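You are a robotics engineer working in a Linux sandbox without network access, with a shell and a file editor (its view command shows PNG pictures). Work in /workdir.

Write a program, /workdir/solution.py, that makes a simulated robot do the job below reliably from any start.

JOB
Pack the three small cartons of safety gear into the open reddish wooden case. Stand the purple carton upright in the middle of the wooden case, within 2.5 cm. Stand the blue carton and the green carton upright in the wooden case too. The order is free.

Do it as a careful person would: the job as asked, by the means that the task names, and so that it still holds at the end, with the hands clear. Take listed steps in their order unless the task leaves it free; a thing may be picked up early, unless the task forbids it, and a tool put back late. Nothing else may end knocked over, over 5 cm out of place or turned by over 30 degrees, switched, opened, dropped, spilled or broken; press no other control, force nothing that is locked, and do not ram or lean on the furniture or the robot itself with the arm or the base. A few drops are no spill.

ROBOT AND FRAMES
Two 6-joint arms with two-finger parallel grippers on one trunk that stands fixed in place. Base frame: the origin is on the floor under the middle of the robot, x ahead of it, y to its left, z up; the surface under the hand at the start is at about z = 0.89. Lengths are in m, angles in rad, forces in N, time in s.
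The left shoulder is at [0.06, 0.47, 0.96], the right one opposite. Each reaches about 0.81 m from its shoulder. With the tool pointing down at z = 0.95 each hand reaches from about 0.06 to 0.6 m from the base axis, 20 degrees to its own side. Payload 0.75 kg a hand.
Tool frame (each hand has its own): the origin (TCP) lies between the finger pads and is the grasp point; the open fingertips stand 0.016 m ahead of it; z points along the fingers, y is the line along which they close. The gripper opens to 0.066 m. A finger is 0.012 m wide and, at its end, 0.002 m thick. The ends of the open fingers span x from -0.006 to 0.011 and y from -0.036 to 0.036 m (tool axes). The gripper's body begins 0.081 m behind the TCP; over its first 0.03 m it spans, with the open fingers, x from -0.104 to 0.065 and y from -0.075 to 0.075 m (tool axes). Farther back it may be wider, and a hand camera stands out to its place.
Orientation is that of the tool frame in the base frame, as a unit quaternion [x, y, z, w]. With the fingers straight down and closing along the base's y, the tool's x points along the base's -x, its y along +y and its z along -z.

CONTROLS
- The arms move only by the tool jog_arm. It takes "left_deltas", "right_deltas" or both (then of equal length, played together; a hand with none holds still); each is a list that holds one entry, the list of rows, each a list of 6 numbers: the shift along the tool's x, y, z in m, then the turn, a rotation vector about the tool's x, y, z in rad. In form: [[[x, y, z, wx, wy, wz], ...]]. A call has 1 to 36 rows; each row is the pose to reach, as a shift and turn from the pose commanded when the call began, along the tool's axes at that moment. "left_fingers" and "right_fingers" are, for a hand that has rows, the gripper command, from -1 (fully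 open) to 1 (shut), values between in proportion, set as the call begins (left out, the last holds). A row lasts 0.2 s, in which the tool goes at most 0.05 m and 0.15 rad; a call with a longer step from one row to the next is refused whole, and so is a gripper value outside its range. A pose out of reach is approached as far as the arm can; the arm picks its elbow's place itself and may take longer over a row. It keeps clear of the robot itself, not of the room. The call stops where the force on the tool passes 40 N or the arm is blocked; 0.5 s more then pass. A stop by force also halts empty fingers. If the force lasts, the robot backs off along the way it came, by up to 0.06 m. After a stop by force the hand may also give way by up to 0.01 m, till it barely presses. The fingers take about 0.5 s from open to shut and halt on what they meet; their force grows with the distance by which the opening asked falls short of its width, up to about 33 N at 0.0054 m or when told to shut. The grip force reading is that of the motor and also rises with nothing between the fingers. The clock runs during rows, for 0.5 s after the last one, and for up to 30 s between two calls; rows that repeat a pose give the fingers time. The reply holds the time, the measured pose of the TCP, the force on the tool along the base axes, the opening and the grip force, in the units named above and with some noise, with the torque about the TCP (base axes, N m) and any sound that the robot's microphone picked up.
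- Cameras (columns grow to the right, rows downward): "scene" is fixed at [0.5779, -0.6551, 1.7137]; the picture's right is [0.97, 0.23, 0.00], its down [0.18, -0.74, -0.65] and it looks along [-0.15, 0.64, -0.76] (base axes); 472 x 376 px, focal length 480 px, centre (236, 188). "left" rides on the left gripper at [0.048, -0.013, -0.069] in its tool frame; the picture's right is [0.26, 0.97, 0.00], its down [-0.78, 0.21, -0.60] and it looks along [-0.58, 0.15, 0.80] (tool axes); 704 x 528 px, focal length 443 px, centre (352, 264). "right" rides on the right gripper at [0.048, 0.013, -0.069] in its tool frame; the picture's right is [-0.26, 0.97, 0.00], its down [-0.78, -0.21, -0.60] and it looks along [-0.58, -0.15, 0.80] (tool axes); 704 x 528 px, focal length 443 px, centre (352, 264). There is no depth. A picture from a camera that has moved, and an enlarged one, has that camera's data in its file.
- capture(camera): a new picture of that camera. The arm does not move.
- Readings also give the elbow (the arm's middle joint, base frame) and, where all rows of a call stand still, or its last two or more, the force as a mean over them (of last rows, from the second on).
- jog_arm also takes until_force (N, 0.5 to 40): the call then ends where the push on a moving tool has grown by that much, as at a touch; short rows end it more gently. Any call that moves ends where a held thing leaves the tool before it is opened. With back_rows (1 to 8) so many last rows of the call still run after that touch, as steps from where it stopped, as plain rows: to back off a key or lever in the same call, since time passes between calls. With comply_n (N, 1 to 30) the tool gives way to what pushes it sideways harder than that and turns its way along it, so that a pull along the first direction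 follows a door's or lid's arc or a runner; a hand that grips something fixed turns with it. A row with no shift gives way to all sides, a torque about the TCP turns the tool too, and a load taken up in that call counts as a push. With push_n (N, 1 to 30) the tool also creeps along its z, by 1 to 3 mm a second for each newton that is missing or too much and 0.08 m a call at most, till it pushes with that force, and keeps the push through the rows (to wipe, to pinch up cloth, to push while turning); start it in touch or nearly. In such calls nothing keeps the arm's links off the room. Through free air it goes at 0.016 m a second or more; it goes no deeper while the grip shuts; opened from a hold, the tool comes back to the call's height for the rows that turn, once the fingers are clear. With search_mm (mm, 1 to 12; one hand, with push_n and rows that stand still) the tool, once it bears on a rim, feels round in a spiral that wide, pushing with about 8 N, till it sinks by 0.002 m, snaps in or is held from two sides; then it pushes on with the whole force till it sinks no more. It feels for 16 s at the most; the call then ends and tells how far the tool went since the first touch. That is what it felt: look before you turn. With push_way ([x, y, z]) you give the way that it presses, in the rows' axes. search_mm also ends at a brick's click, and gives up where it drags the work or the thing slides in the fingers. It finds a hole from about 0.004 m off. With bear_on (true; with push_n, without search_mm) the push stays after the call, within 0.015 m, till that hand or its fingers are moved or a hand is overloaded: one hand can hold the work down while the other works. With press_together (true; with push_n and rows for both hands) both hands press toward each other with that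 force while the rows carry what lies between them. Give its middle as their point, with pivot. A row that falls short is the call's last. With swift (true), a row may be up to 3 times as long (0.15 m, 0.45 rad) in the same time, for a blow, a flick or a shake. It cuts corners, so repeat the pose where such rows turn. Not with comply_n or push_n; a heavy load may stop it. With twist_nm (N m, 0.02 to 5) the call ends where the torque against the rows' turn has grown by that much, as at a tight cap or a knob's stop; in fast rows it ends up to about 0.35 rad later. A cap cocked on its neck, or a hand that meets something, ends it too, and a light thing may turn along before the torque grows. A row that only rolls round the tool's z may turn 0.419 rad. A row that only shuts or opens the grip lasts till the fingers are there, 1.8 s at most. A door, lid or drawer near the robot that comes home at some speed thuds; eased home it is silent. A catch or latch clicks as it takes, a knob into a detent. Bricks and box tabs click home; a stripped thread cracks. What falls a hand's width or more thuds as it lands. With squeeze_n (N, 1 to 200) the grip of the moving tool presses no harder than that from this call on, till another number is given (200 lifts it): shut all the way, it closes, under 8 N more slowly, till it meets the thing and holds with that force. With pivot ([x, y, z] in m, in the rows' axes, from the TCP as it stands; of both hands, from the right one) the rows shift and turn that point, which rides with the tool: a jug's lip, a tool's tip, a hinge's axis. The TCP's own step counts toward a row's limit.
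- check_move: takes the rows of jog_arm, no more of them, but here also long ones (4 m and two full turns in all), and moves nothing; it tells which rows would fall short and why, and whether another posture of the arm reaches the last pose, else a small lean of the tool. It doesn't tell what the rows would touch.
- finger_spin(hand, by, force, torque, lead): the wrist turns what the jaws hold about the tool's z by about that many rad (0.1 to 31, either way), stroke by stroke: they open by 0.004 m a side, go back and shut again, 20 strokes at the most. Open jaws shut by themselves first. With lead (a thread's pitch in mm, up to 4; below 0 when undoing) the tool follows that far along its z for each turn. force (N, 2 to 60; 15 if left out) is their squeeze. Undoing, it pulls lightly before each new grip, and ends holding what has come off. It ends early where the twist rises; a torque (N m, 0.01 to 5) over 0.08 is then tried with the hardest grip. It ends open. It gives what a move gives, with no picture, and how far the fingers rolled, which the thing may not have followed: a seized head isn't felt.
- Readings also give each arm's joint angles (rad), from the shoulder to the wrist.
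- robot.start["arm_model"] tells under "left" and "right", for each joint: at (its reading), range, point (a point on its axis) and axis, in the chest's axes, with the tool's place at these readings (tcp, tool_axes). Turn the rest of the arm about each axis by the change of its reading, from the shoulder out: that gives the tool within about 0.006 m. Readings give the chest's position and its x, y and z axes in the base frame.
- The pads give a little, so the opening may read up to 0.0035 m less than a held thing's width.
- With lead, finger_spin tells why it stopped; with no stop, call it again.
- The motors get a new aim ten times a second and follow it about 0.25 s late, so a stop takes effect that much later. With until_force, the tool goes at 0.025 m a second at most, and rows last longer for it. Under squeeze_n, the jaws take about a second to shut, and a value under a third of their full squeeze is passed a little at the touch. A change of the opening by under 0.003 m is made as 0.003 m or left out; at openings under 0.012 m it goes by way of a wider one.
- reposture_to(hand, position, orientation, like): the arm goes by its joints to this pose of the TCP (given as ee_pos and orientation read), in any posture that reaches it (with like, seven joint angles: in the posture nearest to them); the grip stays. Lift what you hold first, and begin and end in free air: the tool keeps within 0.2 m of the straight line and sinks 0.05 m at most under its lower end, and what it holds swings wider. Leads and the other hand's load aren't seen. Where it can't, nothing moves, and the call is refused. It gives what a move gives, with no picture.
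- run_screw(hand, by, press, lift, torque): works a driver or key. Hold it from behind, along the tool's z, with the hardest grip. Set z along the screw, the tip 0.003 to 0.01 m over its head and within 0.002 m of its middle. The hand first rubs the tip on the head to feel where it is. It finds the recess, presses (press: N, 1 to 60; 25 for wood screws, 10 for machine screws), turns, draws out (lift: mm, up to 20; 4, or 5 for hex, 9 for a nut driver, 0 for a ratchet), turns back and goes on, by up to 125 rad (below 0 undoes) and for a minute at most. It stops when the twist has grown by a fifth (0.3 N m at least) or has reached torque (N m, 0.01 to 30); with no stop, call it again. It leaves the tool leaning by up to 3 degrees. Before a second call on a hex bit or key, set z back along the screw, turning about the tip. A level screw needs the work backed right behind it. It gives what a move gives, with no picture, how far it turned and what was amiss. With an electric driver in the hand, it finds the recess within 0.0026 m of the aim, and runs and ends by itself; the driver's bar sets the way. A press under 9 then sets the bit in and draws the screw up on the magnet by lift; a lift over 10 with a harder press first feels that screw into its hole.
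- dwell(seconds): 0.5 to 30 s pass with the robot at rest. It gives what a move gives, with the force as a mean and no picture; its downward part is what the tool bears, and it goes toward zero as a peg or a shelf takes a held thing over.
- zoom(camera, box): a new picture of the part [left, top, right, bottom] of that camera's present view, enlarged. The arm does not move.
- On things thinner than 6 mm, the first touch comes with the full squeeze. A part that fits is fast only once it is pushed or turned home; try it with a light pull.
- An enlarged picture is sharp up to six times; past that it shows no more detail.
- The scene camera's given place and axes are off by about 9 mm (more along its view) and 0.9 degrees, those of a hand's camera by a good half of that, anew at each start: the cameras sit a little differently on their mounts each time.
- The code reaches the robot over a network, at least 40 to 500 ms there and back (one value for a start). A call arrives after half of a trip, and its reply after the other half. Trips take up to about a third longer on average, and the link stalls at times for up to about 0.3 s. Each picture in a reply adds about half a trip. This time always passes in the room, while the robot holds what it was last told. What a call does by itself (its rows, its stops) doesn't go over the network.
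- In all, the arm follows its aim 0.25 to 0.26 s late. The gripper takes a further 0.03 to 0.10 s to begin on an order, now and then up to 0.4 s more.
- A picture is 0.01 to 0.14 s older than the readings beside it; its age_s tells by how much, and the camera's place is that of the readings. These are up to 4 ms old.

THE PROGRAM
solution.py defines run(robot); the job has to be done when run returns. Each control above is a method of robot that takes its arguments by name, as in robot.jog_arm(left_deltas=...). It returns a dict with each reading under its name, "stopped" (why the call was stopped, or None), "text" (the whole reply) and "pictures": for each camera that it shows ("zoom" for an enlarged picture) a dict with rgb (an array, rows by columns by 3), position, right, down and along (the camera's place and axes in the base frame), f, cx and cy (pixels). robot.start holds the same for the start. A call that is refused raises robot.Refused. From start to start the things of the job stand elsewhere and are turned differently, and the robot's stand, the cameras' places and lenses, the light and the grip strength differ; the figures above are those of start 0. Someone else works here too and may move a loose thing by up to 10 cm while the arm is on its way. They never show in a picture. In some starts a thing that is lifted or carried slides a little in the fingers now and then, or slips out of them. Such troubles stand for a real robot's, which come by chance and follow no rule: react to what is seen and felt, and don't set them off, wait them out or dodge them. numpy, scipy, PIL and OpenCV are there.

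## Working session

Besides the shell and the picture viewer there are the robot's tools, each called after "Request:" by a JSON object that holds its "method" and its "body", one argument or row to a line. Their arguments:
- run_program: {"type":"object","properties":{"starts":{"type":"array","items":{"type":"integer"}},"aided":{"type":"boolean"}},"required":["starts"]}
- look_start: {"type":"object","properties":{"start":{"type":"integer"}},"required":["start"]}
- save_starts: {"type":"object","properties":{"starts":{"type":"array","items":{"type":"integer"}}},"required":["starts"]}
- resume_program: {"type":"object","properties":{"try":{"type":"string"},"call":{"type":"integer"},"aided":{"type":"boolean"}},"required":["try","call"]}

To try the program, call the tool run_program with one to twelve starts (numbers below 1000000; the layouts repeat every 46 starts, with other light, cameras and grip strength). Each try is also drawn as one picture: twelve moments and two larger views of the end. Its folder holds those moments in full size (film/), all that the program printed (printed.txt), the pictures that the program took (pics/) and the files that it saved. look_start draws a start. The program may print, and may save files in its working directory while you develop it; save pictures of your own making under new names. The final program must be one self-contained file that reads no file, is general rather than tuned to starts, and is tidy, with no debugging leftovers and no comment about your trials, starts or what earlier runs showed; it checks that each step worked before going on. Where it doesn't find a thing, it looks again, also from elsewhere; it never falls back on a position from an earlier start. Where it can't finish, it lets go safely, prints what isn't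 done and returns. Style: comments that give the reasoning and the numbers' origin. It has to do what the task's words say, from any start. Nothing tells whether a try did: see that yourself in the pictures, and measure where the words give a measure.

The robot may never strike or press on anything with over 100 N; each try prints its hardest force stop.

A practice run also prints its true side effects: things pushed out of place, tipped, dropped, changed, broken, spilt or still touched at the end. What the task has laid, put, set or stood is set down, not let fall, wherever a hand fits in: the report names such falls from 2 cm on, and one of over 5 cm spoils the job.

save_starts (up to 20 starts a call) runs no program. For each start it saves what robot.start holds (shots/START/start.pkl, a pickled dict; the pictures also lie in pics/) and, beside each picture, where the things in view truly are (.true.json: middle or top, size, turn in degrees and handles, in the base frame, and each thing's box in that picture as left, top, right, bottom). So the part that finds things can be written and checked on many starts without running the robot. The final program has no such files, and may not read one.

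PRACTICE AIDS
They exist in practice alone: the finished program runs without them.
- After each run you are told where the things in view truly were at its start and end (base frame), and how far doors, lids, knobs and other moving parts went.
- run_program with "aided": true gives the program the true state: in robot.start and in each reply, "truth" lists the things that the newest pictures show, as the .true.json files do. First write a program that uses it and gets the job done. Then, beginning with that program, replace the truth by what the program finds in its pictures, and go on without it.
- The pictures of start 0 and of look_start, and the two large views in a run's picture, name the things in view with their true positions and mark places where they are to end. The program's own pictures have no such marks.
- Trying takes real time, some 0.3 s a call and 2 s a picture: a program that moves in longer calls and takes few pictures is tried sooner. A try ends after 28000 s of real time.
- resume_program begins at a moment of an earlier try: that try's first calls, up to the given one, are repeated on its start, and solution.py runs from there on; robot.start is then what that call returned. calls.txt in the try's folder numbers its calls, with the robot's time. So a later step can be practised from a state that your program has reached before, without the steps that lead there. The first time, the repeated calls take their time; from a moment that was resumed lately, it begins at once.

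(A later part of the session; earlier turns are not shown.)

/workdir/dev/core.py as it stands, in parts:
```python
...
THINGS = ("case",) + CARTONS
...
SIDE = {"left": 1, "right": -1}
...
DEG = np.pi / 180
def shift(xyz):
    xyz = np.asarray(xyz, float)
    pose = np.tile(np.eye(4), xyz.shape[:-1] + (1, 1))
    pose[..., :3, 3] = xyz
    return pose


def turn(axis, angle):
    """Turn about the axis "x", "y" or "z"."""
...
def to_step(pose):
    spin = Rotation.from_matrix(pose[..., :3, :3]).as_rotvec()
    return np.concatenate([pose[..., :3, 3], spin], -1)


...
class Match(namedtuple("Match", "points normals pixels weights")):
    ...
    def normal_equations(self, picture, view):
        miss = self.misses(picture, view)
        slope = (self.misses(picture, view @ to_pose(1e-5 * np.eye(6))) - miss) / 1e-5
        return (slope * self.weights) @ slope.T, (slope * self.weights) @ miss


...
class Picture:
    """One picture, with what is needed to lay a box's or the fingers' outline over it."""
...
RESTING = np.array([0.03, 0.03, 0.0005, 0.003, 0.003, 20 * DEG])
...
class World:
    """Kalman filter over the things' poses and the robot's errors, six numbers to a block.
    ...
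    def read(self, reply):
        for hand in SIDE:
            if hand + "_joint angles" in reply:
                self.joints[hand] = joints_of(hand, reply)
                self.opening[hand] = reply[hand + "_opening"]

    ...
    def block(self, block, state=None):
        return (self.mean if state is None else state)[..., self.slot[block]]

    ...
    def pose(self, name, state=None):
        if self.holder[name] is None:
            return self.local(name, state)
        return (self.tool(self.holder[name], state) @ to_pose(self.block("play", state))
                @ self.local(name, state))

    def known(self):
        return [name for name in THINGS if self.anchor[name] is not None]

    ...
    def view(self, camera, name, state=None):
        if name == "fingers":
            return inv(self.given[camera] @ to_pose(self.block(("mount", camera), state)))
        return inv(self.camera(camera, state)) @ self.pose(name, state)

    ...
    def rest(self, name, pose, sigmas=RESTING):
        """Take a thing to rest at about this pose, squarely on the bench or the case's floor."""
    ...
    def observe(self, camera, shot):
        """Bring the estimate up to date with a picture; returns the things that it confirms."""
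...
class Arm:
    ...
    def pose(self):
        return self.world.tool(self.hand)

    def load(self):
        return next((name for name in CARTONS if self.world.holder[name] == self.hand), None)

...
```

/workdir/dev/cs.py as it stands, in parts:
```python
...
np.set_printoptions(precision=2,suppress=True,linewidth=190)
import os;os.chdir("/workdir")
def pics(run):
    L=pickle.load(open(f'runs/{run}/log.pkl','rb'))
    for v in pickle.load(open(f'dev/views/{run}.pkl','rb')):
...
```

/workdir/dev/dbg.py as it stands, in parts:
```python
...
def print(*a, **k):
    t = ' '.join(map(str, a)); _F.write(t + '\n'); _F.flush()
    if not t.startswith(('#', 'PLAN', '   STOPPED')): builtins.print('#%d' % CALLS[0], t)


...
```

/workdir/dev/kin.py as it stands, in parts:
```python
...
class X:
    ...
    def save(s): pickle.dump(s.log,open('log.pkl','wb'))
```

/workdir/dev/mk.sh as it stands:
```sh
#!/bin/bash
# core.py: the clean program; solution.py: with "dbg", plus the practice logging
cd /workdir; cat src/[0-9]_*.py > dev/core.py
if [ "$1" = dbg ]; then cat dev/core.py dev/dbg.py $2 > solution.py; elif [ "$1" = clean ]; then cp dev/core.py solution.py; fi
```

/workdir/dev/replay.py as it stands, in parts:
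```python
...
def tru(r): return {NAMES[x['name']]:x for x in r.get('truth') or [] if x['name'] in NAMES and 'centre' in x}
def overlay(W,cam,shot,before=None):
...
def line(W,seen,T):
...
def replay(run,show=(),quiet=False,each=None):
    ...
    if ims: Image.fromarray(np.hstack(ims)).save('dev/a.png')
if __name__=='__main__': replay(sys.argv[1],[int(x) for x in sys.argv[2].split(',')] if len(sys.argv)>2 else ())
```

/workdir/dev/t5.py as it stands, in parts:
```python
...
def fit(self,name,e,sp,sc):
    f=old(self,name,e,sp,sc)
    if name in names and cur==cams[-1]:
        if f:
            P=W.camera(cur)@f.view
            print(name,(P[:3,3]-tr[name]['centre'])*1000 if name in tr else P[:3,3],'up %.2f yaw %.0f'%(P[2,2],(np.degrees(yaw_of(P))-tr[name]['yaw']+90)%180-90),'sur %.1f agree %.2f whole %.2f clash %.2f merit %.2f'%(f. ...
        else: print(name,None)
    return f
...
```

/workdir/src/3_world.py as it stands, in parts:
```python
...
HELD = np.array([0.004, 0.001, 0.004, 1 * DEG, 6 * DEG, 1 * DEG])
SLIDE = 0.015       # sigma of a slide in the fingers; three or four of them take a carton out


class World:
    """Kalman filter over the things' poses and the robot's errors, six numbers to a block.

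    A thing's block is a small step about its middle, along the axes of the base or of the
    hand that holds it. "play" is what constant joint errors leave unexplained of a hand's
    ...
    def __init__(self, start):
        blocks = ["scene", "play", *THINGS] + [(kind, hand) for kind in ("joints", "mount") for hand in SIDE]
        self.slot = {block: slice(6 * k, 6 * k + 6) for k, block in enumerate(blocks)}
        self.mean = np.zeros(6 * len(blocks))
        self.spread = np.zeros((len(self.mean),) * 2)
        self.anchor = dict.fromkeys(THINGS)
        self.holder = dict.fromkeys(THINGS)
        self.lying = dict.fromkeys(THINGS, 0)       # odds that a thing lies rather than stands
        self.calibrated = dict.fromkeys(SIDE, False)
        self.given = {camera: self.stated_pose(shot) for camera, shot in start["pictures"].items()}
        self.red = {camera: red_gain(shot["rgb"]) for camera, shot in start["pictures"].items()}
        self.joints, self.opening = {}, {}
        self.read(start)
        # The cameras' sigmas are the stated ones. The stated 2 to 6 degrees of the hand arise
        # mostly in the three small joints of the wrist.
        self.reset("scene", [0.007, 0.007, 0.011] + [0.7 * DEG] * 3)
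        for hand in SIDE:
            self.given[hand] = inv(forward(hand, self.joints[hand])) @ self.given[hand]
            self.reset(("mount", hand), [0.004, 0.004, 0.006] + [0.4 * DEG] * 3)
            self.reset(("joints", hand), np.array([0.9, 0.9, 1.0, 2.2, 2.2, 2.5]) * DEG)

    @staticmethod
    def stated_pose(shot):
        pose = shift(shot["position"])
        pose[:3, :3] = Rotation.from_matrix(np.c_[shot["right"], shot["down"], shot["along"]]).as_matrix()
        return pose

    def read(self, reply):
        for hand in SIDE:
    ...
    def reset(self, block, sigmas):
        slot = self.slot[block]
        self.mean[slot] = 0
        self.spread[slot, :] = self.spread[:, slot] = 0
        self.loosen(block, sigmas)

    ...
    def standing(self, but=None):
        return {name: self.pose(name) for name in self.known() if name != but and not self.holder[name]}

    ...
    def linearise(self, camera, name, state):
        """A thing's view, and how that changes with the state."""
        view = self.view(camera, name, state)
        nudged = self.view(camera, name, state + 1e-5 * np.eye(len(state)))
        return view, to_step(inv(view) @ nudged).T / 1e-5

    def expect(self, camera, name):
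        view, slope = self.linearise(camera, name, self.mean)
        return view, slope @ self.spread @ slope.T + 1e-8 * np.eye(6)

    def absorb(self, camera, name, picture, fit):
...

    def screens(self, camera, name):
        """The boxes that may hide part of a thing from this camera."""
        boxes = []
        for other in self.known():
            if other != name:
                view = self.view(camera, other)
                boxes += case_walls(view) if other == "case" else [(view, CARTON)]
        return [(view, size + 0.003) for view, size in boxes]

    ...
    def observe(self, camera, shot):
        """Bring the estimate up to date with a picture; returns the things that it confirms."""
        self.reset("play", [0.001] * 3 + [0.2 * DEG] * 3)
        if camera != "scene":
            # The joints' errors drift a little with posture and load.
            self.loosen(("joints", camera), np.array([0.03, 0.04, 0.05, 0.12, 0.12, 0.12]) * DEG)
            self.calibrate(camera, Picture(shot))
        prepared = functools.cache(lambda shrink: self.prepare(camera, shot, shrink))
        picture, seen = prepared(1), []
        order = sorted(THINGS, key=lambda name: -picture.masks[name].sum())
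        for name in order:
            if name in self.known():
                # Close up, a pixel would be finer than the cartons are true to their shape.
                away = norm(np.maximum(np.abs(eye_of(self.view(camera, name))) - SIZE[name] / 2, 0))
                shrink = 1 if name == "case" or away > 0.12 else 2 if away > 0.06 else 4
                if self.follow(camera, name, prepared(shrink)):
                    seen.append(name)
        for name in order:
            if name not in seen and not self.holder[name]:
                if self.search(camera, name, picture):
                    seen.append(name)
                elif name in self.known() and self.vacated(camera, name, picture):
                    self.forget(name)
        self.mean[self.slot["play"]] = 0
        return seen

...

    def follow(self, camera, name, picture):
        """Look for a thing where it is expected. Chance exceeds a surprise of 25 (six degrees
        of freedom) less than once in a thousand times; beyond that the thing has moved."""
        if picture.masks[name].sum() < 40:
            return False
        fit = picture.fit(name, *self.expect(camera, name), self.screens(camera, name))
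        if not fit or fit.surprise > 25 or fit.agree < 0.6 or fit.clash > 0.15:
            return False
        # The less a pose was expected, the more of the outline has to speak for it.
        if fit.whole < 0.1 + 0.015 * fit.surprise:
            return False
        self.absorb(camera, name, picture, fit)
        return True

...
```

View /workdir/dev/a0.png

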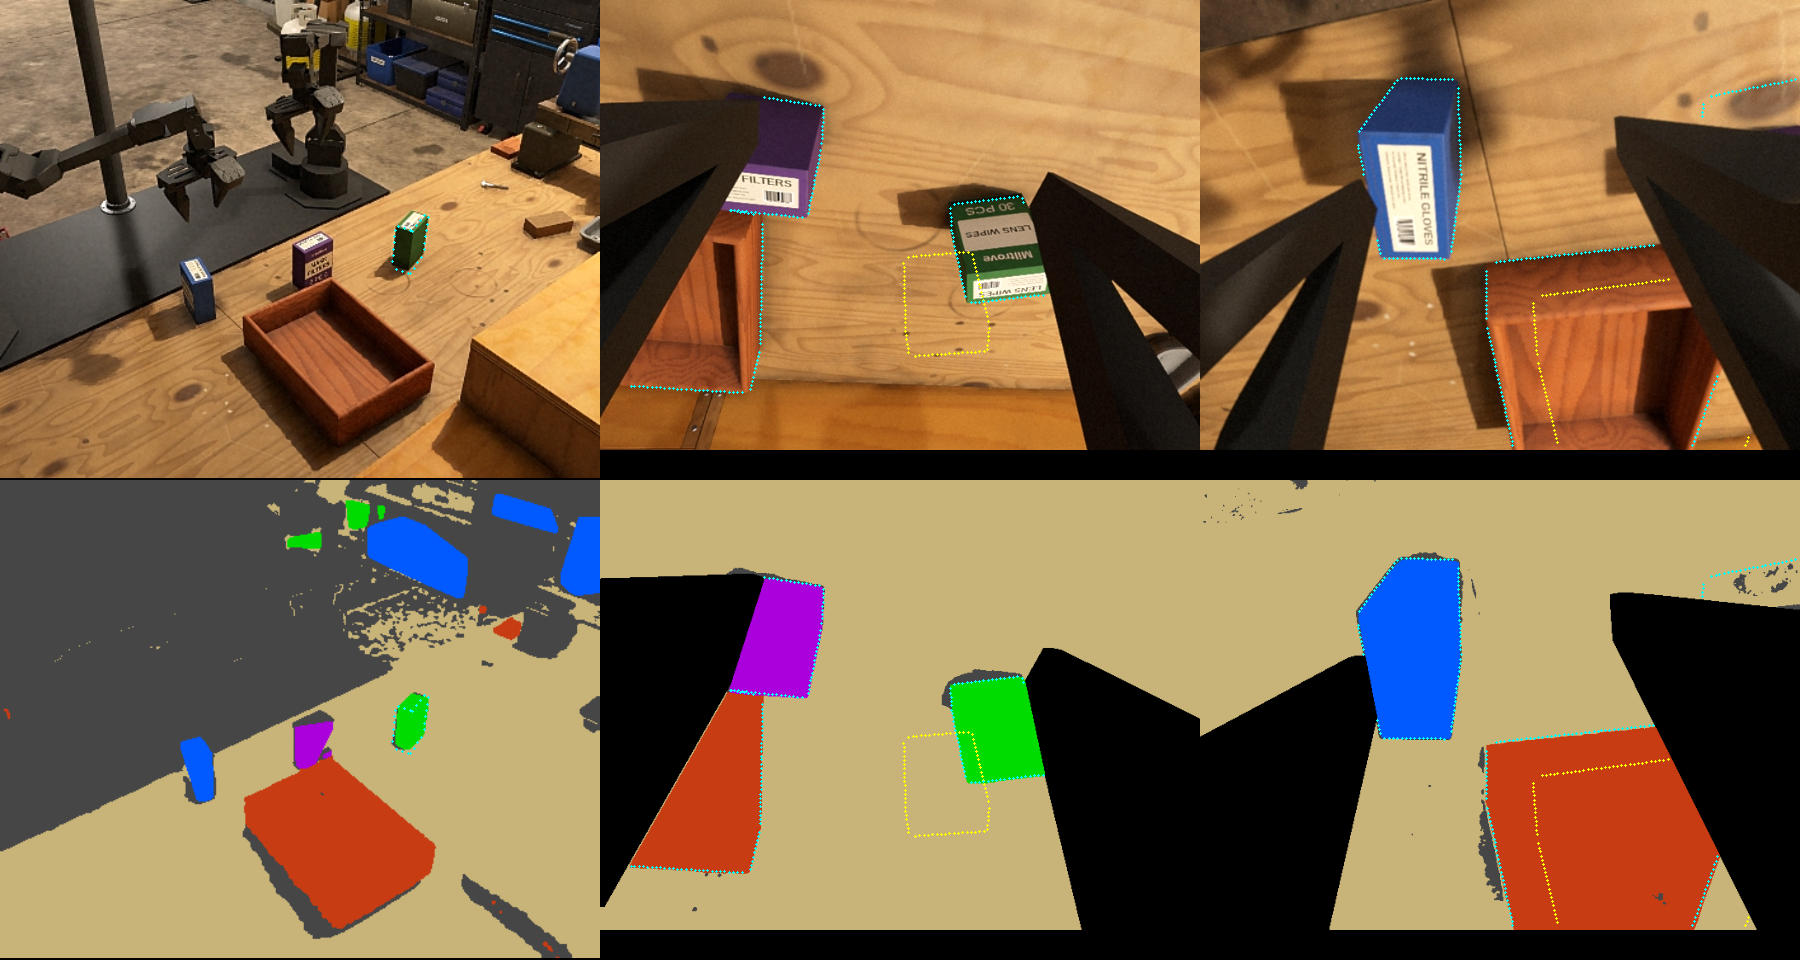

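```bash
cd /workdir && cat > dev/fits.py <<'E'
import sys;sys.path.insert(0,'dev')
from replay import *
np.set_printoptions(precision=1,suppress=True,linewidth=200)
last=int(sys.argv[2])
old=Picture.fit; ctx=['']
def fit(self,name,*a):
    f=old(self,name,*a); print('    ',ctx[0],name,f and 'sur %.1f agree %.2f whole %.2f clash %.2f'%f[2:]); return f
Picture.fit=fit
for m in ('follow','search'):
    def w(m=m,o=getattr(World,m)):
        def f(self,*a): ctx[0]=m; return o(self,*a)
        return f
    setattr(World,m,w())
def each(k,cam,W,seen,T,before):
    print('   scene',W.block('scene')*[1e3,1e3,1e3,57.3,57.3,57.3],'jl',W.block(('joints','left'))*57.3,'jr',W.block(('joints','right'))*57.3,'ml',W.block(('mount','left'))*[1e3,1e3,1e3,57.3,57.3,57.3],'mr',W.block(('mount','right'))*[1e3,1e3,1e3,57.3,57.3,57.3])
    if k>=last and cam!='left' and (k or cam=='right'): sys.exit()
replay(sys.argv[1],each=each)
E
python dev/fits.py 032_start309 7
```

```text
     search case None
     search case sur 5.5 agree 0.62 whole 0.59 clash 0.01
     search case sur 2.2 agree 0.67 whole 0.63 clash 0.01
     search case sur 7.0 agree 0.36 whole 0.30 clash 0.03
     search blue sur 1.4 agree 0.52 whole 0.48 clash 0.00
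     search blue sur 10.8 agree 0.50 whole 0.48 clash 0.00
     search blue sur 0.8 agree 0.29 whole 0.24 clash 0.44
     search blue sur 0.9 agree 0.56 whole 0.50 clash 0.02
     search green None
     search green None
     search green sur 1.0 agree 0.81 whole 0.72 clash 0.02
     search green sur 1.5 agree 0.81 whole 0.74 clash 0.01
     search purple sur 0.2 agree 0.36 whole 0.31 clash 0.04
     search purple sur 0.2 agree 0.42 whole 0.36 clash 0.05
     search purple sur 0.2 agree 0.52 whole 0.42 clash 0.04
     search purple sur 2.7 agree 0.58 whole 0.46 clash 0.04
#0 scene: c? p? b? G(35,-28,-0;3)
   scene [-0.  -0.2 -0.4  0.   0.  -0. ] jl [-0. -0. -0. -0. -0. -0.] jr [-0. -0. -0. -0. -0. -0.] ml [-0. -0. -0. -0. -0. -0.] mr [-0. -0. -0. -0. -0. -0.]
     follow green sur 10.8 agree 0.79 whole 0.53 clash 0.00
     search case sur 4.8 agree 0.79 whole 0.40 clash 0.14
     search case sur 7.7 agree 0.93 whole 0.45 clash 0.02
     search case sur 2.9 agree 0.93 whole 0.46 clash 0.02
     search case sur 7.4 agree 0.71 whole 0.30 clash 0.02
     search purple None
     search purple sur 12.9 agree 0.98 whole 0.59 clash 0.00
     search purple sur 6.7 agree 0.97 whole 0.58 clash 0.00
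     search purple sur 10.0 agree 0.95 whole 0.55 clash 0.00
#0 left: C(58,9,0;1) P(21,10,0;1) b? G(25,19,-0;1)
   scene [ 3.5 -3.5 -2.   0.8  0.9 -0.1] jl [-1.1 -0.  -0.6  6.5 -0.7  4.3] jr [0. 0. 0. 0. 0. 0.] ml [-1.1  1.7 10.6 -0.1 -0.   0.2] mr [0. 0. 0. 0. 0. 0.]
     follow case sur 17.3 agree 0.86 whole 0.44 clash 0.01
     search blue sur 7.4 agree 0.73 whole 0.70 clash 0.00
     search blue sur 7.5 agree 0.10 whole 0.09 clash 0.28
     search blue None
     search blue sur 8.9 agree 0.75 whole 0.74 clash 0.00
#0 right: C(25,-35,0;-5) p(2,-10,0;-5) B(15,-10,-0;-4) g(25,-9,-0;-3)
   scene [-0.4 -2.1 -3.8  0.4  0.3  0.1] jl [-2.9 -0.5 -0.1  5.9 -0.8  7.8] jr [-2.2 -0.2 -0.8  1.8 -0.8 -0.4] ml [-1.1  1.6 10.6 -0.3 -0.1  0.2] mr [ 1.9  0.7 -0.6 -0.1 -0.1 -0.2]
     follow case sur 0.6 agree 0.60 whole 0.44 clash 0.06
     follow green sur 4.6 agree 0.64 whole 0.44 clash 0.01
     follow purple sur 4.4 agree 0.71 whole 0.67 clash 0.00
     follow blue None
     search blue sur 7.2 agree 1.00 whole 0.35 clash 0.00
     search blue None
     search blue sur 0.0 agree 0.20 whole 0.08 clash 0.59
     search blue sur 8.4 agree 1.00 whole 0.35 clash 0.00
#5 left: C P(2,-11,0;-4) b(20,-11,-0;-3) G(20,-9,-0;-2)
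   scene [-0.7 -2.4 -3.   0.5  0.1  0.1] jl [-3.5  0.  -0.7  6.1 -0.7  5.9] jr [-2.6 -0.1 -0.9  1.6 -0.7 -2.2] ml [-1.2  1.7 10.6 -0.2 -0.   0.2] mr [ 1.9  0.7 -0.6 -0.  -0.1 -0.2]
     follow case sur 1.2 agree 0.77 whole 0.85 clash 0.01
     follow blue sur 2.6 agree 0.72 whole 0.38 clash 0.00
     follow green None
#6 right: C p(4,-10,0;-3) B(25,-11,-0;-2) g(20,-6,-0;-2)
   scene [-0.4 -2.5 -2.8  0.5  0.2  0. ] jl [-3.4 -0.  -0.7  6.1 -0.7  5.6] jr [-3.3 -0.1 -0.9  2.1 -0.8 -3.3] ml [-1.3  1.7 10.6 -0.2  0.   0.3] mr [ 1.8  0.6 -0.7 -0.1 -0.  -0.2]
     follow case sur 27.0 agree 0.36 whole 0.41 clash 0.01
     follow purple sur 0.1 agree 0.22 whole 0.15 clash 0.29
     follow blue sur 8.1 agree 0.42 whole 0.35 clash 0.03
     follow green sur 0.6 agree 0.89 whole 0.84 clash 0.01
     search purple sur 3.3 agree 0.50 whole 0.33 clash 0.01
     search purple sur 0.1 agree 0.47 whole 0.32 clash 0.01
     search purple sur 0.1 agree 0.64 whole 0.57 clash 0.00
     search purple sur 3.8 agree 0.67 whole 0.64 clash 0.00
#7 scene: c p(4,-10,0;-3) b(25,-11,-0;-2) G(20,-6,-0;-1)
   scene [-1.2 -2.9 -5.2  0.5  0.2  0.1] jl [-3.3 -0.1 -0.7  6.1 -0.7  5.6] jr [-3.3 -0.1 -0.9  2.1 -0.8 -3.4] ml [-1.3  1.7 10.6 -0.1  0.   0.3] mr [ 1.8  0.6 -0.7 -0.1 -0.  -0.2]
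```

```bash
cd /workdir && cat dev/grab.py dev/cmp.py; ls dev | tr '\n' ' '; ls shots | tr '\n' ' '; ls dev/views_old | wc -l; df -h /workdir | tail -1
```

```text
"""Replay the logged runs and keep, per picture, the estimate's views: a data set for the vision."""
import sys,pickle,os;sys.path.insert(0,'dev')
from replay import *
os.makedirs('dev/views',exist_ok=True)
for run in sys.argv[1:]:
    out=[]
    def each(k,cam,W,seen,T,before):
        err={n:norm(W.pose(n)[:3,3]-T[n]['centre']) for n in W.known() if n in T}
        out.append(dict(k=k,cam=cam,seen=list(seen),views={n:W.view(cam,n) for n in W.known()},before=before,err=err,poses={n:W.pose(n) for n in W.known()},
                        fingers=None if cam=='scene' else (W.view(cam,'fingers'),W.opening[cam]),held={n:W.holder[n] for n in CARTONS}))
        if len(out)>=110: raise StopIteration
    try: replay(run,quiet=True,each=each)
    except StopIteration: pass
    pickle.dump(out,open(f'dev/views/{run}.pkl','wb'));print(run,len(out),flush=True)
import sys,pickle,glob,collections,numpy as np
for d in ('dev/views_old','dev/views'):
    C=collections.Counter();E=collections.defaultdict(list);bad=[]
    for f in sorted(glob.glob(d+'/*.pkl')):
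        if d=='dev/views' and len(sys.argv)<2 and not glob.glob(f.replace('views','views_old')): continue
        for v in pickle.load(open(f,'rb')):
            for n in v['seen']: C[n[0]+('s' if v['cam']=='scene' else 'h')]+=1
            if v['k']>7:
                for n in ('case','purple','blue','green'):
                    if n not in v['poses']: bad.append(f"{f.split('/')[-1][:-4]}#{v['k']}{n[0]}?")
                for n,e in v['err'].items():
                    if n in v['seen']:
                        E[n].append(e)
                        if e>.013: bad.append(f"{f.split('/')[-1][:-4]}#{v['k']}{n[0]}{e*1e3:.0f}")
    print(d,dict(sorted(C.items())),{n:np.percentile(e,[50,95]).round(4).tolist() for n,e in E.items()});print('  ',' '.join(bad))
a.png a0.png b.png cartcol.pkl casecol.pkl chroma.pkl cmp.py col.py core.py cs.py cs2.py cs3.py cs4.py cs5.py cs6.py cs7.py dbg.py ends027.png ends029.png exp0.py exp1.py exp2.py exp3.py exp4.py exp5.py f232.png faces.py feat.py final_v1.py final_v2.py fing.py fits.py fric.npy fric.py fric2.py fric3.py ghost.py grab.py h.png holds.py keys.py kin.py kin0.py lag.py lag2.py m0.png m12.png m24.png m36.png mk.sh mkx.sh mont.py ov.py p1.txt p2.txt plan_new.txt plan_old.txt q1.txt q2.txt reg.sh replay.py scat.py src_v1 src_v2 src_v3 stops.py strip.py t1.py t10.py t11.py t2.py t3.py t4.py t5.py t6.py t7.py t8.py t9.py tab.py views views_old vis0.py x.py x1.py 0 1 10 11 12 13 14 15 16 17 18 19 2 20 21 22 23 24 25 26 27 28 29 3 30 31 32 33 34 35 36 37 38 39 4 40 41 42 43 44 45 5 6 7 8 9 30
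/dev/vda        252G   15G   67G  18% /
```

```bash
cd /workdir && cat > dev/fits_true.py <<'E'
import sys;sys.path.insert(0,'dev')
from replay import *
np.set_printoptions(precision=1,suppress=True,linewidth=200)
L=pickle.load(open(f'runs/{sys.argv[1]}/log.pkl','rb'));W=World(L[0][2]);T=tru(L[0][2])
for n,x in T.items(): W.rest(n,shift(x['centre'])@turn('z',x['yaw']*DEG),np.array([.0005,.0005,.0005,.003,.003,.005]))
old=Picture.fit
def fit(self,name,*a):
    f=old(self,name,*a); print('    ',name,f and 'sur %.1f agree %.2f whole %.2f clash %.2f'%f[2:]); return f
Picture.fit=fit; W.search=lambda *a:False; W.vacated=lambda *a:False
U=[1e3,1e3,1e3,57.3,57.3,57.3];ims=[]
for k,(n,a,r) in enumerate(L[:12]):
    if k and n not in('capture','zoom'): W.read(r);continue
    for c in (('scene','left','right') if k==0 else r['pictures']):
        cam='scene' if c=='zoom' else c;s=r['pictures'][c];before={x:W.view(cam,x) for x in W.known()}
        print(k,c,'f',s['f'],s['cx'],s['cy'],W.observe(cam,s))
        print('   scene',W.block('scene')*U,'jl',W.block(('joints','left'))*57.3,'jr',W.block(('joints','right'))*57.3,'ml',W.block(('mount','left'))*U,'mr',W.block(('mount','right'))*U)
        if k in(5,6,7): ims.append(overlay(W,cam,s,before))
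Image.fromarray(np.hstack(ims)).save('dev/a.png')
E
python dev/fits_true.py 032_start309
```

```text
     case sur 2.1 agree 0.65 whole 0.63 clash 0.01
     blue None
     green sur 0.2 agree 0.85 whole 0.78 clash 0.01
     purple sur 0.0 agree 0.45 whole 0.34 clash 0.05
0 scene f 516.5 236.0 188.0 ['case', 'green']
   scene [-0.1 -5.  -0.1  0.9 -0.2 -0.3] jl [0. 0. 0. 0. 0. 0.] jr [0. 0. 0. 0. 0. 0.] ml [0. 0. 0. 0. 0. 0.] mr [0. 0. 0. 0. 0. 0.]
     case sur 8.0 agree 0.97 whole 0.41 clash 0.02
     purple sur 2.1 agree 0.95 whole 0.58 clash 0.00
     green sur 2.1 agree 0.90 whole 0.62 clash 0.00
0 left f 442.9 352.0 264.0 ['case', 'purple', 'green']
   scene [-0.2 -4.9 -0.1  0.9 -0.2 -0.3] jl [-1.9  0.3 -0.3  4.9 -0.4  4.1] jr [0. 0. 0. 0. 0. 0.] ml [-1.1  1.7 10.6 -0.1 -0.   0.2] mr [0. 0. 0. 0. 0. 0.]
     case sur 2.3 agree 0.94 whole 0.49 clash 0.01
     blue sur 3.4 agree 0.83 whole 0.78 clash 0.00
0 right f 442.9 352.0 264.0 ['case', 'blue']
   scene [ 0.1 -4.9 -0.5  0.9 -0.2 -0.4] jl [-1.9  0.3 -0.3  4.9 -0.4  4.1] jr [-0.3 -0.7 -0.1  2.4 -0.5 -3.1] ml [-1.1  1.7 10.6 -0.1 -0.   0.2] mr [ 1.5  0.6 -0.7 -0.2  0.2 -0.2]
     case sur 2.1 agree 0.97 whole 0.82 clash 0.00
     green sur 1.1 agree 0.85 whole 0.71 clash 0.00
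     purple sur 2.5 agree 0.99 whole 0.99 clash 0.00
     blue sur 0.6 agree 0.95 whole 0.35 clash 0.00
5 left f 442.9 352.0 264.0 ['case', 'green', 'purple', 'blue']
   scene [-0.2 -5.  -0.1  0.9 -0.2 -0.3] jl [-2.3  0.1 -0.   5.4 -0.6  4. ] jr [-0.3 -0.7 -0.1  2.5 -0.5 -3.2] ml [-1.2  2.1 10.7  0.2  0.   0.3] mr [ 1.5  0.6 -0.7 -0.2  0.2 -0.2]
     case sur 2.2 agree 0.79 whole 0.75 clash 0.01
     blue sur 0.6 agree 0.38 whole 0.22 clash 0.02
     green None
6 right f 442.9 352.0 264.0 ['case']
   scene [-0.1 -5.  -0.2  0.9 -0.2 -0.3] jl [-2.3  0.1 -0.   5.4 -0.6  4. ] jr [-0.4 -1.1  0.5  2.5 -1.  -3.3] ml [-1.2  2.2 10.7  0.2  0.   0.3] mr [ 1.9  0.6 -0.6 -0.1 -0.  -0.2]
     case sur 2.7 agree 0.42 whole 0.47 clash 0.00
     purple sur 0.1 agree 0.30 whole 0.20 clash 0.03
     blue None
     green sur 0.4 agree 0.87 whole 0.80 clash 0.01
7 zoom f 794.1 241.4 98.1 ['green']
   scene [ 0.8 -6.6  0.8  0.8 -0.2 -0.3] jl [-2.3  0.1 -0.   5.4 -0.6  4. ] jr [-0.4 -1.1  0.5  2.5 -1.  -3.3] ml [-1.2  2.2 10.7  0.2  0.   0.3] mr [ 1.9  0.6 -0.6 -0.1 -0.  -0.2]
     case sur 5.3 agree 0.57 whole 0.57 clash 0.00
     purple sur 0.0 agree 0.29 whole 0.18 clash 0.03
     blue None
     green sur 0.2 agree 0.87 whole 0.80 clash 0.01
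10 zoom f 796.7 240.6 98.5 ['green']
   scene [ 0.9 -7.7  0.8  0.7 -0.2 -0.3] jl [-2.3  0.1 -0.1  5.4 -0.6  4. ] jr [-0.4 -1.1  0.5  2.5 -1.  -3.3] ml [-1.2  2.2 10.7  0.2  0.   0.3] mr [ 1.9  0.6 -0.6 -0.1 -0.  -0.2]
     case sur 1.8 agree 1.00 whole 0.22 clash 0.00
     purple sur 2.2 agree 0.94 whole 0.61 clash 0.00
     blue None
     green sur 0.4 agree 0.53 whole 0.26 clash 0.04
11 right f 442.9 352.0 264.0 ['case', 'purple']
   scene [ 0.6 -7.5  0.8  0.7 -0.2 -0.3] jl [-2.3  0.1 -0.   5.4 -0.6  4. ] jr [-0.6 -1.2  0.8  2.5 -1.1 -3.7] ml [-1.2  2.2 10.7  0.2  0.   0.3] mr [ 1.7  0.7 -0.7 -0.1  0.  -0.2]
```

View /workdir/dev/a.png

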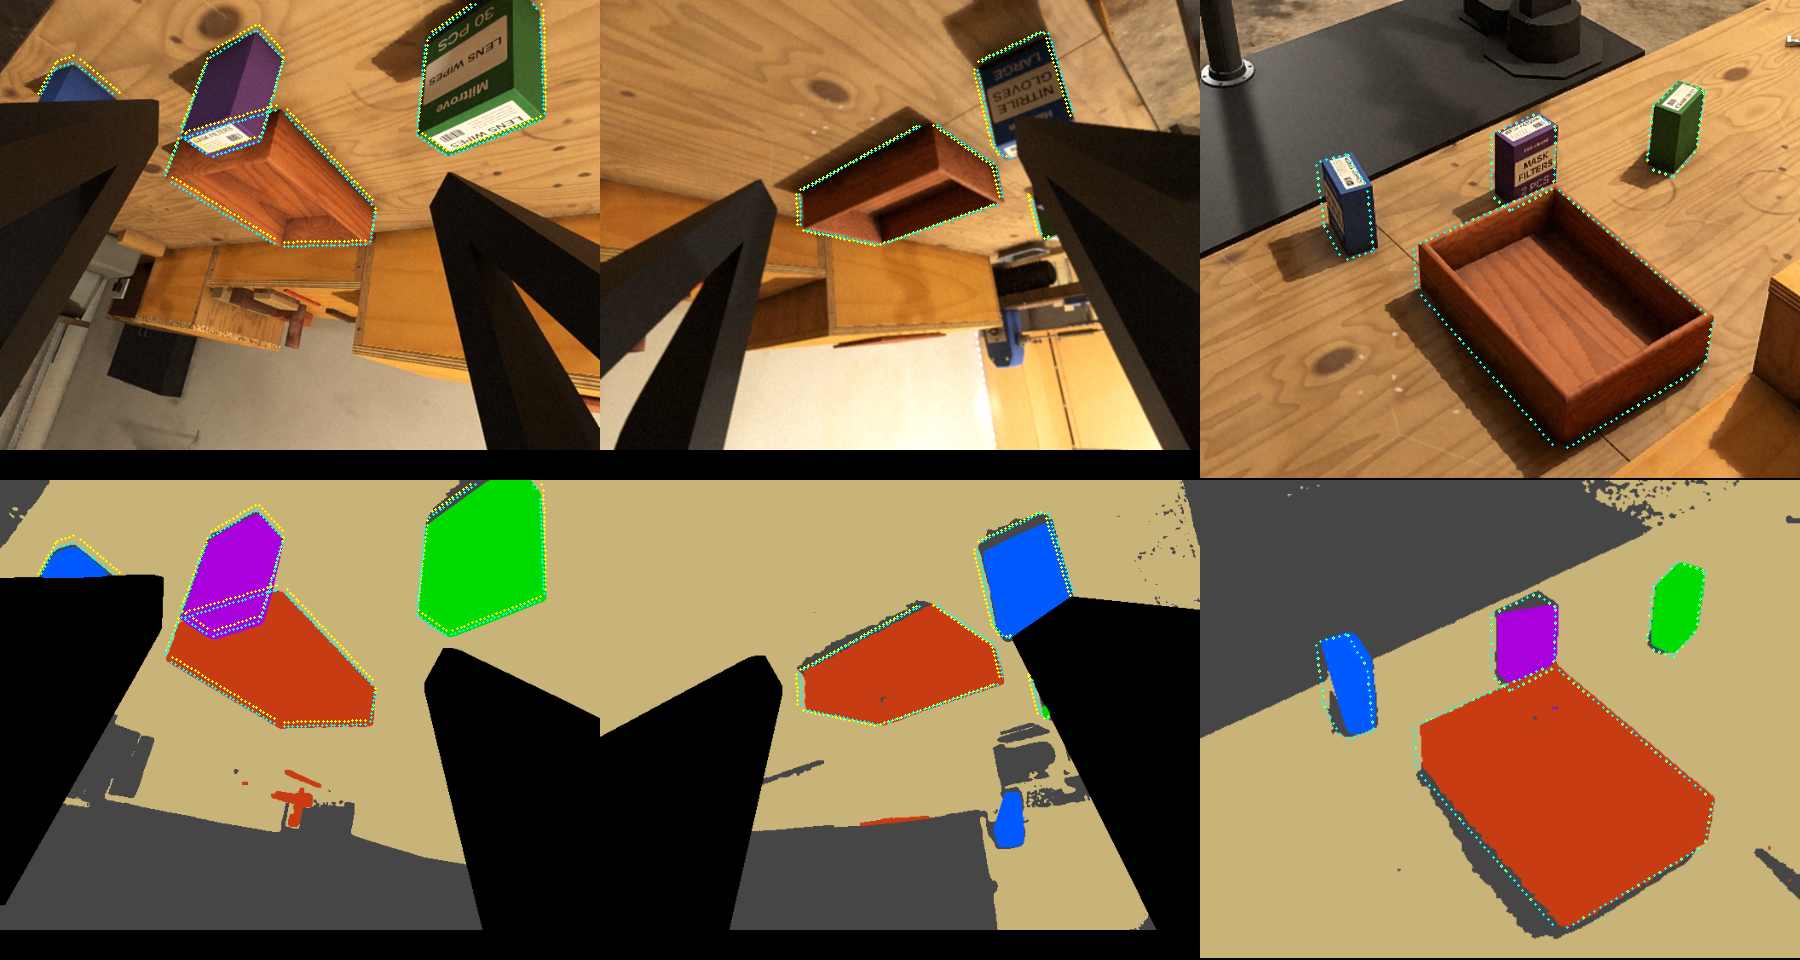

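```bash
cd /workdir && cat > dev/batch.py <<'E'
import sys;sys.path.insert(0,'dev')
from replay import *
from scipy.optimize import least_squares
np.set_printoptions(precision=1,suppress=True,linewidth=200)
L=pickle.load(open(f'runs/{sys.argv[1]}/log.pkl','rb'));W=World(L[0][2]);T=tru(L[0][2]);P0=np.sqrt(np.diag(W.spread)).copy()
rec=[];pic=[0];ab=W.absorb
def absorb(camera,name,picture,fit):
    S,p=fit.match.normal_equations(picture,fit.view); rec.append((pic[0],camera,name,dict(W.joints),S,p,fit.view)); ab(camera,name,picture,fit)
W.absorb=absorb
for k,(n,a,r) in enumerate(L[:8]):
    if k and n not in('capture','zoom'): W.read(r);continue
    for c in (('scene','left','right') if k==0 else r['pictures']):
        W.observe('scene' if c=='zoom' else c,r['pictures'][c]);pic[0]+=1
print('filter',line(W,[],T))
for n in THINGS: W.rest(n,W.pose(n)); P0[W.slot[n]]=RESTING*[9,9,1,1,1,9]
pl=np.array([0.001]*3+[0.2*DEG]*3);P0[W.slot['play']]=1;N=len(P0)
def res(x,show=False):
    o=[x[:N]/P0,(x[N:].reshape(-1,6)/pl).ravel()]
    for i,cam,name,j,S,p,v in rec:
        st=x[:N].copy();st[W.slot['play']]=x[N+6*i:N+6*i+6];W.joints=j
        d=to_step(inv(v)@W.view(cam,name,st));w,V=np.linalg.eigh(S);w=np.maximum(w,1e-6)
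        e=np.sqrt(w)*(V.T@d)+(V.T@p)/np.sqrt(w);o.append(e)
        if show: print('   ',i,cam,name,'chi2 %.1f'%(e@e))
    return np.concatenate(o)
s=least_squares(res,np.r_[W.mean,np.zeros(6*pic[0])],x_scale=np.r_[P0,np.tile(pl,pic[0])]);W.mean=s.x[:N];res(s.x,True)
print('batch ',line(W,[],T),'cost',2*s.cost,'jl',W.block(('joints','left'))*57.3,'jr',W.block(('joints','right'))*57.3)
E
python dev/batch.py 032_start309
```

```text
filter c(31,-26,0;-3) p(4,-10,0;-3) b(25,-11,-0;-2) g(20,-6,-0;-1)
    0 scene green chi2 2.4
    1 left fingers chi2 0.5
    1 left green chi2 5.0
    1 left case chi2 1.7
    1 left purple chi2 3.8
    2 right fingers chi2 0.4
    2 right case chi2 0.8
    2 right blue chi2 0.5
    3 left case chi2 3.7
    3 left green chi2 1.9
    3 left purple chi2 2.0
    4 right case chi2 0.5
    4 right blue chi2 1.7
    5 scene green chi2 1.8
batch  c(30,-25,0;-3) p(3,-10,0;-3) b(24,-11,-0;-2) g(20,-7,-0;-1) cost 83.64624915528101 jl [-3.4 -0.1 -0.7  6.1 -0.8  5.5] jr [-3.2 -0.1 -0.9  2.1 -0.8 -3.3]
```

```bash
cd /workdir && rm -rf dev/src_v4 && cp -r src dev/src_v4 && python - <<'E'
p='src/3_world.py'; s=open(p).read()
def rep(a,b):
    global s
    assert s.count(a)==1,a; s=s.replace(a,b)
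rep('''        self.spread = np.zeros((len(self.mean),) * 2)
''','''        self.spread = np.zeros((len(self.mean),) * 2)
''')
rep('''            self.reset(("joints", hand), np.array([0.9, 0.9, 1.0, 2.2, 2.2, 2.5]) * DEG)
''','''            self.reset(("joints", hand), np.array([0.9, 0.9, 1.0, 2.2, 2.2, 2.5]) * DEG)
        # What is added where the estimate proves too sure of itself: half of these sigmas,
        # and a nudge to each thing.
        self.slack = self.spread / 4
        for hand in SIDE:
            self.slack[self.slot["mount", hand]] = 0
        for name in THINGS:
            self.slack[self.slot[name], self.slot[name]] = np.diag(np.square(RESTING / 3))
''')
rep('''    def expect(self, camera, name):
        view, slope = self.linearise(camera, name, self.mean)
        return view, slope @ self.spread @ slope.T + 1e-8 * np.eye(6)
''','''    def expect(self, camera, name, slack=0):
        view, slope = self.linearise(camera, name, self.mean)
        return view, slope @ (self.spread + slack) @ slope.T + 1e-8 * np.eye(6)
''')
rep('''        for name in order:
            if name in self.known():
                # Close up''','''        if any(self.contradicts(camera, name, picture) for name in self.standing()):
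            self.spread = self.spread + self.slack
            getattr(self, "alarms", []).append(camera)
        for name in order:
            if name in self.known():
                # Close up''')
rep('''    def follow(self, camera, name, picture):
''','''    def contradicts(self, camera, name, picture):
        """Whether much of a thing's outline fits well only where the estimate rules it out.
        One poor fit can bring that about, and the filter would never get over it by itself."""
        if picture.masks[name].sum() < 40:
            return False
        screens = self.screens(camera, name)
        near = picture.fit(name, *self.expect(camera, name), screens)
        if near and near.agree > 0.8 and near.surprise < 25:
            return False
        far = picture.fit(name, *self.expect(camera, name, self.slack), screens)
        if not far or far.agree < 0.8 or far.whole < 0.4 or far.clash > 0.12 or far.surprise > 25:
            return False
        return not near or near.surprise >= 25 or near.whole < 0.75 * far.whole

    def follow(self, camera, name, picture):
''')
open(p,'w').write(s)
E
bash dev/mk.sh; cat > dev/lock.py <<'E'
"""replay runs; report alarms and the spread of the standing things' errors (what is not common to all)"""
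import sys;sys.path.insert(0,'dev')
import replay as R
from replay import *
def go(run,inject=None,verbose=False,upto=130):
    rows=[];al=[];World.alarms=A=[]
    def each(k,cam,W,seen,T,before):
        if A: al.append(f'{k}{cam[0]}');A.clear()
        if inject is not None and k==7:
            g=np.random.default_rng(inject)
            for h in SIDE: W.mean[W.slot['joints',h]]+=g.normal(size=6)*np.array([1,.4,.4,1.2,.8,1.5])*DEG
            for n in THINGS: W.mean[W.slot[n]]+=g.normal(size=6)*[.012,.012,0,0,0,2*DEG]
        e=np.array([(W.pose(n)[:3,3]-T[n]['centre'])[:2] for n in W.known() if n in T])
        if k>=7 and len(e)>2: rows.append((k,norm(e-np.median(e,0),axis=1).max()*1e3,norm(e,axis=1).mean()*1e3))
        if verbose: print(k,cam,line(W,seen,T),'ALARM' if al and al[-1]==f'{k}{cam[0]}' else '')
        if k>upto: raise StopIteration
    try: replay(run,quiet=True,each=each)
    except StopIteration: pass
    r=np.array(rows);late=r[r[:,0]>=20]
    print(run,'rel med %.1f p90 %.1f | abs med %.1f |'%(np.median(late[:,1]),np.percentile(late[:,1],90),np.median(late[:,2])),' '.join(al),flush=True)
if __name__=='__main__':
    if sys.argv[1]=='v': go(sys.argv[2],verbose=True,upto=60)
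    elif sys.argv[1]=='i':
        for k,r in enumerate(sys.argv[2:]): go(r,inject=k,upto=60)
    else:
        for r in sys.argv[1:]: go(r)
E
python dev/lock.py v 032_start309 | cut -c1-130
```

```text
0 scene c? p? b? G(35,-28,-0;3) 
0 left C(58,9,0;1) P(21,10,0;1) b? G(25,19,-0;1) 
0 right C(25,-35,0;-5) p(2,-10,0;-5) B(15,-10,-0;-5) g(25,-9,-0;-3) 
5 left C P(1,-1,0;0) B(1,-1,-0;-1) G(3,-1,-1;-0) ALARM
6 right C p(4,1,0;1) b(6,-0,-0;-1) g(4,1,-1;0) 
7 scene C P(4,1,0;0) B(5,1,-0;-0) G(5,1,-0;0) 
10 scene C(5,1,-0;0) P(4,1,0;0) B(5,1,-0;-0) G(4,1,-0;0) 
11 right C(6,1,-0;0) P(5,2,0;-0) b(6,1,-0;-0) g(6,2,-0;0) 
13 scene C(6,1,-0;0) P(5,2,0;-0) B(6,1,-0;-0) G(6,2,-0;0) 
14 right c(7,1,-0;0) p(6,2,0;0) b(6,1,-0;-0) G(6,2,-0;0) 
16 right c(8,2,-0;0) P(7,2,0;-0) b(7,1,-0;-0) G(7,2,-0;0) 
19 right c(8,2,-0;0) P(7,2,0;-0) b(8,1,-0;-0) g(7,2,-0;0) 
22 left C(8,2,-0;0) P*(5,2,1;-0)[l60 s1] B(7,1,-0;0) G(6,2,-0;0) 
23 scene C(8,2,-0;0) p*(5,2,-0;-0)[l60 s1] B(7,1,-0;0) G(6,2,-0;0) 
24 right c(8,2,-0;0) P*(5,3,0;0)[l60 s1] b(7,1,-0;0) g(6,2,-0;0) 
26 left C(7,2,-0;0) P*(8,0,1;1)[l60 s2] B(7,1,0;0) G(6,2,-0;0) 
27 scene C(7,2,-0;0) P*(7,1,1;1)[l60 s2] B(7,1,0;0) G(6,2,-0;0) 
28 right c(7,2,-0;0) P*(7,2,2;1)[l60 s0] b(6,2,0;-0) g(6,2,-0;0) 
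30 left C(7,2,-0;0) P*(7,2,1;1)[l60 s1] B(6,1,0;-0) G(6,2,-0;0) 
31 right c(6,2,-0;0) P*(7,1,1;1)[l60 s0] b(6,2,0;-0) g(6,2,-0;0) 
32 scene C(6,2,-0;0) P*(7,2,2;1)[l60 s0] B(6,2,0;-0) G(6,2,-0;0) 
34 left C(6,2,-0;0) P*(6,2,1;2)[l60 s1] B(6,2,0;-0) G(6,2,-0;0) 
35 scene C(6,2,-0;0) P*(6,2,0;2)[l60 s1] B(6,2,0;-0) G(6,2,-0;0) 
36 right c(6,2,-0;0) P*(6,3,0;2)[l60 s0] b(6,2,0;-0) g(6,2,-0;0) 
40 left C(6,2,-0;0) P*(7,0,-0;1)[l60 s1] B(6,2,0;-0) G(6,2,-0;0) 
41 scene C(6,2,-0;0) P*(7,1,2;1)[l60 s1] B(6,2,0;-0) G(6,2,-0;0) 
42 right C(6,2,-0;0) P*(7,0,2;1)[l60 s0] b(6,2,0;-0) g(6,2,-0;0) 
51 scene C(7,1,-0;0) P(6,2,0;1) B(6,1,0;-0) G(7,2,-0;0) 
52 right C(7,2,-0;0) P(7,2,0;-0) b(6,2,-0;-0) g(7,2,-0;0) 
56 scene C P(7,2,0;-0) B(6,2,-0;-0) G(7,2,-0;0) 
57 left C P(5,5,0;-0) b(5,4,0;0) G(4,5,-1;0) 
59 scene C(5,5,-0;0) P(5,5,0;-0) B(5,4,0;0) G(4,5,-1;0) 
60 left C(5,4,-0;0) P(5,5,0;-0) b(4,4,0;-0) G(4,5,-0;0) 
63 left C(5,5,-0;0) P(5,5,0;-0) b(4,4,0;0) G(4,5,-0;0) 
032_start309 rel med 0.7 p90 1.8 | abs med 6.6 | 5l
```

```bash
cd /workdir && python - <<'E'
p='src/3_world.py'; s=open(p).read()
def rep(a,b):
    global s
    assert s.count(a)==1,a; s=s.replace(a,b)
rep('''        # What is added where the estimate proves too sure of itself: half of these sigmas,
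        # and a nudge to each thing.
        self.slack = self.spread / 4
        for hand in SIDE:
            self.slack[self.slot["mount", hand]] = 0
        for name in THINGS:
            self.slack[self.slot[name], self.slot[name]] = np.diag(np.square(RESTING / 3))
''','')
rep('''        # The cameras' sigmas are the stated ones. The stated 2 to 6 degrees of the hand arise
        # mostly in the three small joints of the wrist.
        self.reset("scene", [0.007, 0.007, 0.011] + [0.7 * DEG] * 3)
''','''        self.reset("scene", SCENE)
''')
rep('''[0.004, 0.004, 0.006] + [0.4 * DEG] * 3)''','''MOUNT)''')
rep('''np.array([0.9, 0.9, 1.0, 2.2, 2.2, 2.5]) * DEG)''','''JOINTS)''')
rep('''three or four of them take a carton out
''','''three or four of them take a carton out
# The cameras' sigmas are the stated ones. The stated 2 to 6 degrees of the hand arise mostly
# in the three small joints of the wrist.
SCENE = np.array([0.007, 0.007, 0.011] + [0.7 * DEG] * 3)
MOUNT = np.array([0.004, 0.004, 0.006] + [0.4 * DEG] * 3)
JOINTS = np.array([0.9, 0.9, 1.0, 2.2, 2.2, 2.5]) * DEG
''')
rep('''    def screens(self, camera, name):
''','''    def slack(self):
        """The spread to add to an estimate that proves too sure of itself: half of the first
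        doubt about the scene camera and the joints, and a nudge to each standing thing."""
        sigmas = np.zeros(len(self.mean))
        sigmas[self.slot["scene"]] = SCENE / 2
        for hand in SIDE:
            sigmas[self.slot["joints", hand]] = JOINTS / 2
        for name in self.standing():
            sigmas[self.slot[name]] = RESTING / 3
        return np.diag(sigmas ** 2)

    def screens(self, camera, name):
''')
rep('''            self.spread = self.spread + self.slack
            getattr(self, "alarms", []).append(camera)
''','''            self.spread += self.slack()
''')
rep("self.expect(camera, name, self.slack)","self.expect(camera, name, self.slack())")
open(p,'w').write(s)
p='dev/lock.py'; s=open(p).read()
rep("World.alarms=A=[]","A=[]\n    def c(self,cam,n,p):\n        r=(not os.environ.get('OLD')) and C0(self,cam,n,p)\n        if r: A.append(n)\n        return r\n    World.contradicts=c")
rep("def go(","import os\nC0=World.contradicts\ndef go(")
rep("al.append(f'{k}{cam[0]}');A.clear()","al.append(f'{k}{cam[0]}:{A[0][0]}');A.clear()")
open(p,'w').write(s)
E
bash dev/mk.sh; R=$(ls runs | grep -E "^(016|023|030)_"); export OMP_NUM_THREADS=1 OPENBLAS_NUM_THREADS=1
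(OLD=1 python dev/lock.py $R > /tmp/o1.txt 2>&1; OLD=1 python dev/lock.py i $R > /tmp/o2.txt 2>&1; python dev/lock.py i $R > /tmp/n2.txt 2>&1) &
python dev/lock.py $R > /tmp/n1.txt 2>&1; wait
echo plain; paste <(cut -d'|' -f1,2 /tmp/o1.txt) <(cut -d' ' -f2- /tmp/n1.txt); echo injected; paste <(cut -d'|' -f1,2 /tmp/o2.txt) <(cut -d' ' -f2- /tmp/n2.txt)
```

```text
Still running in the background as job /tmp/bash_jobs.1000/e936f387d288 (pid 9645).
```

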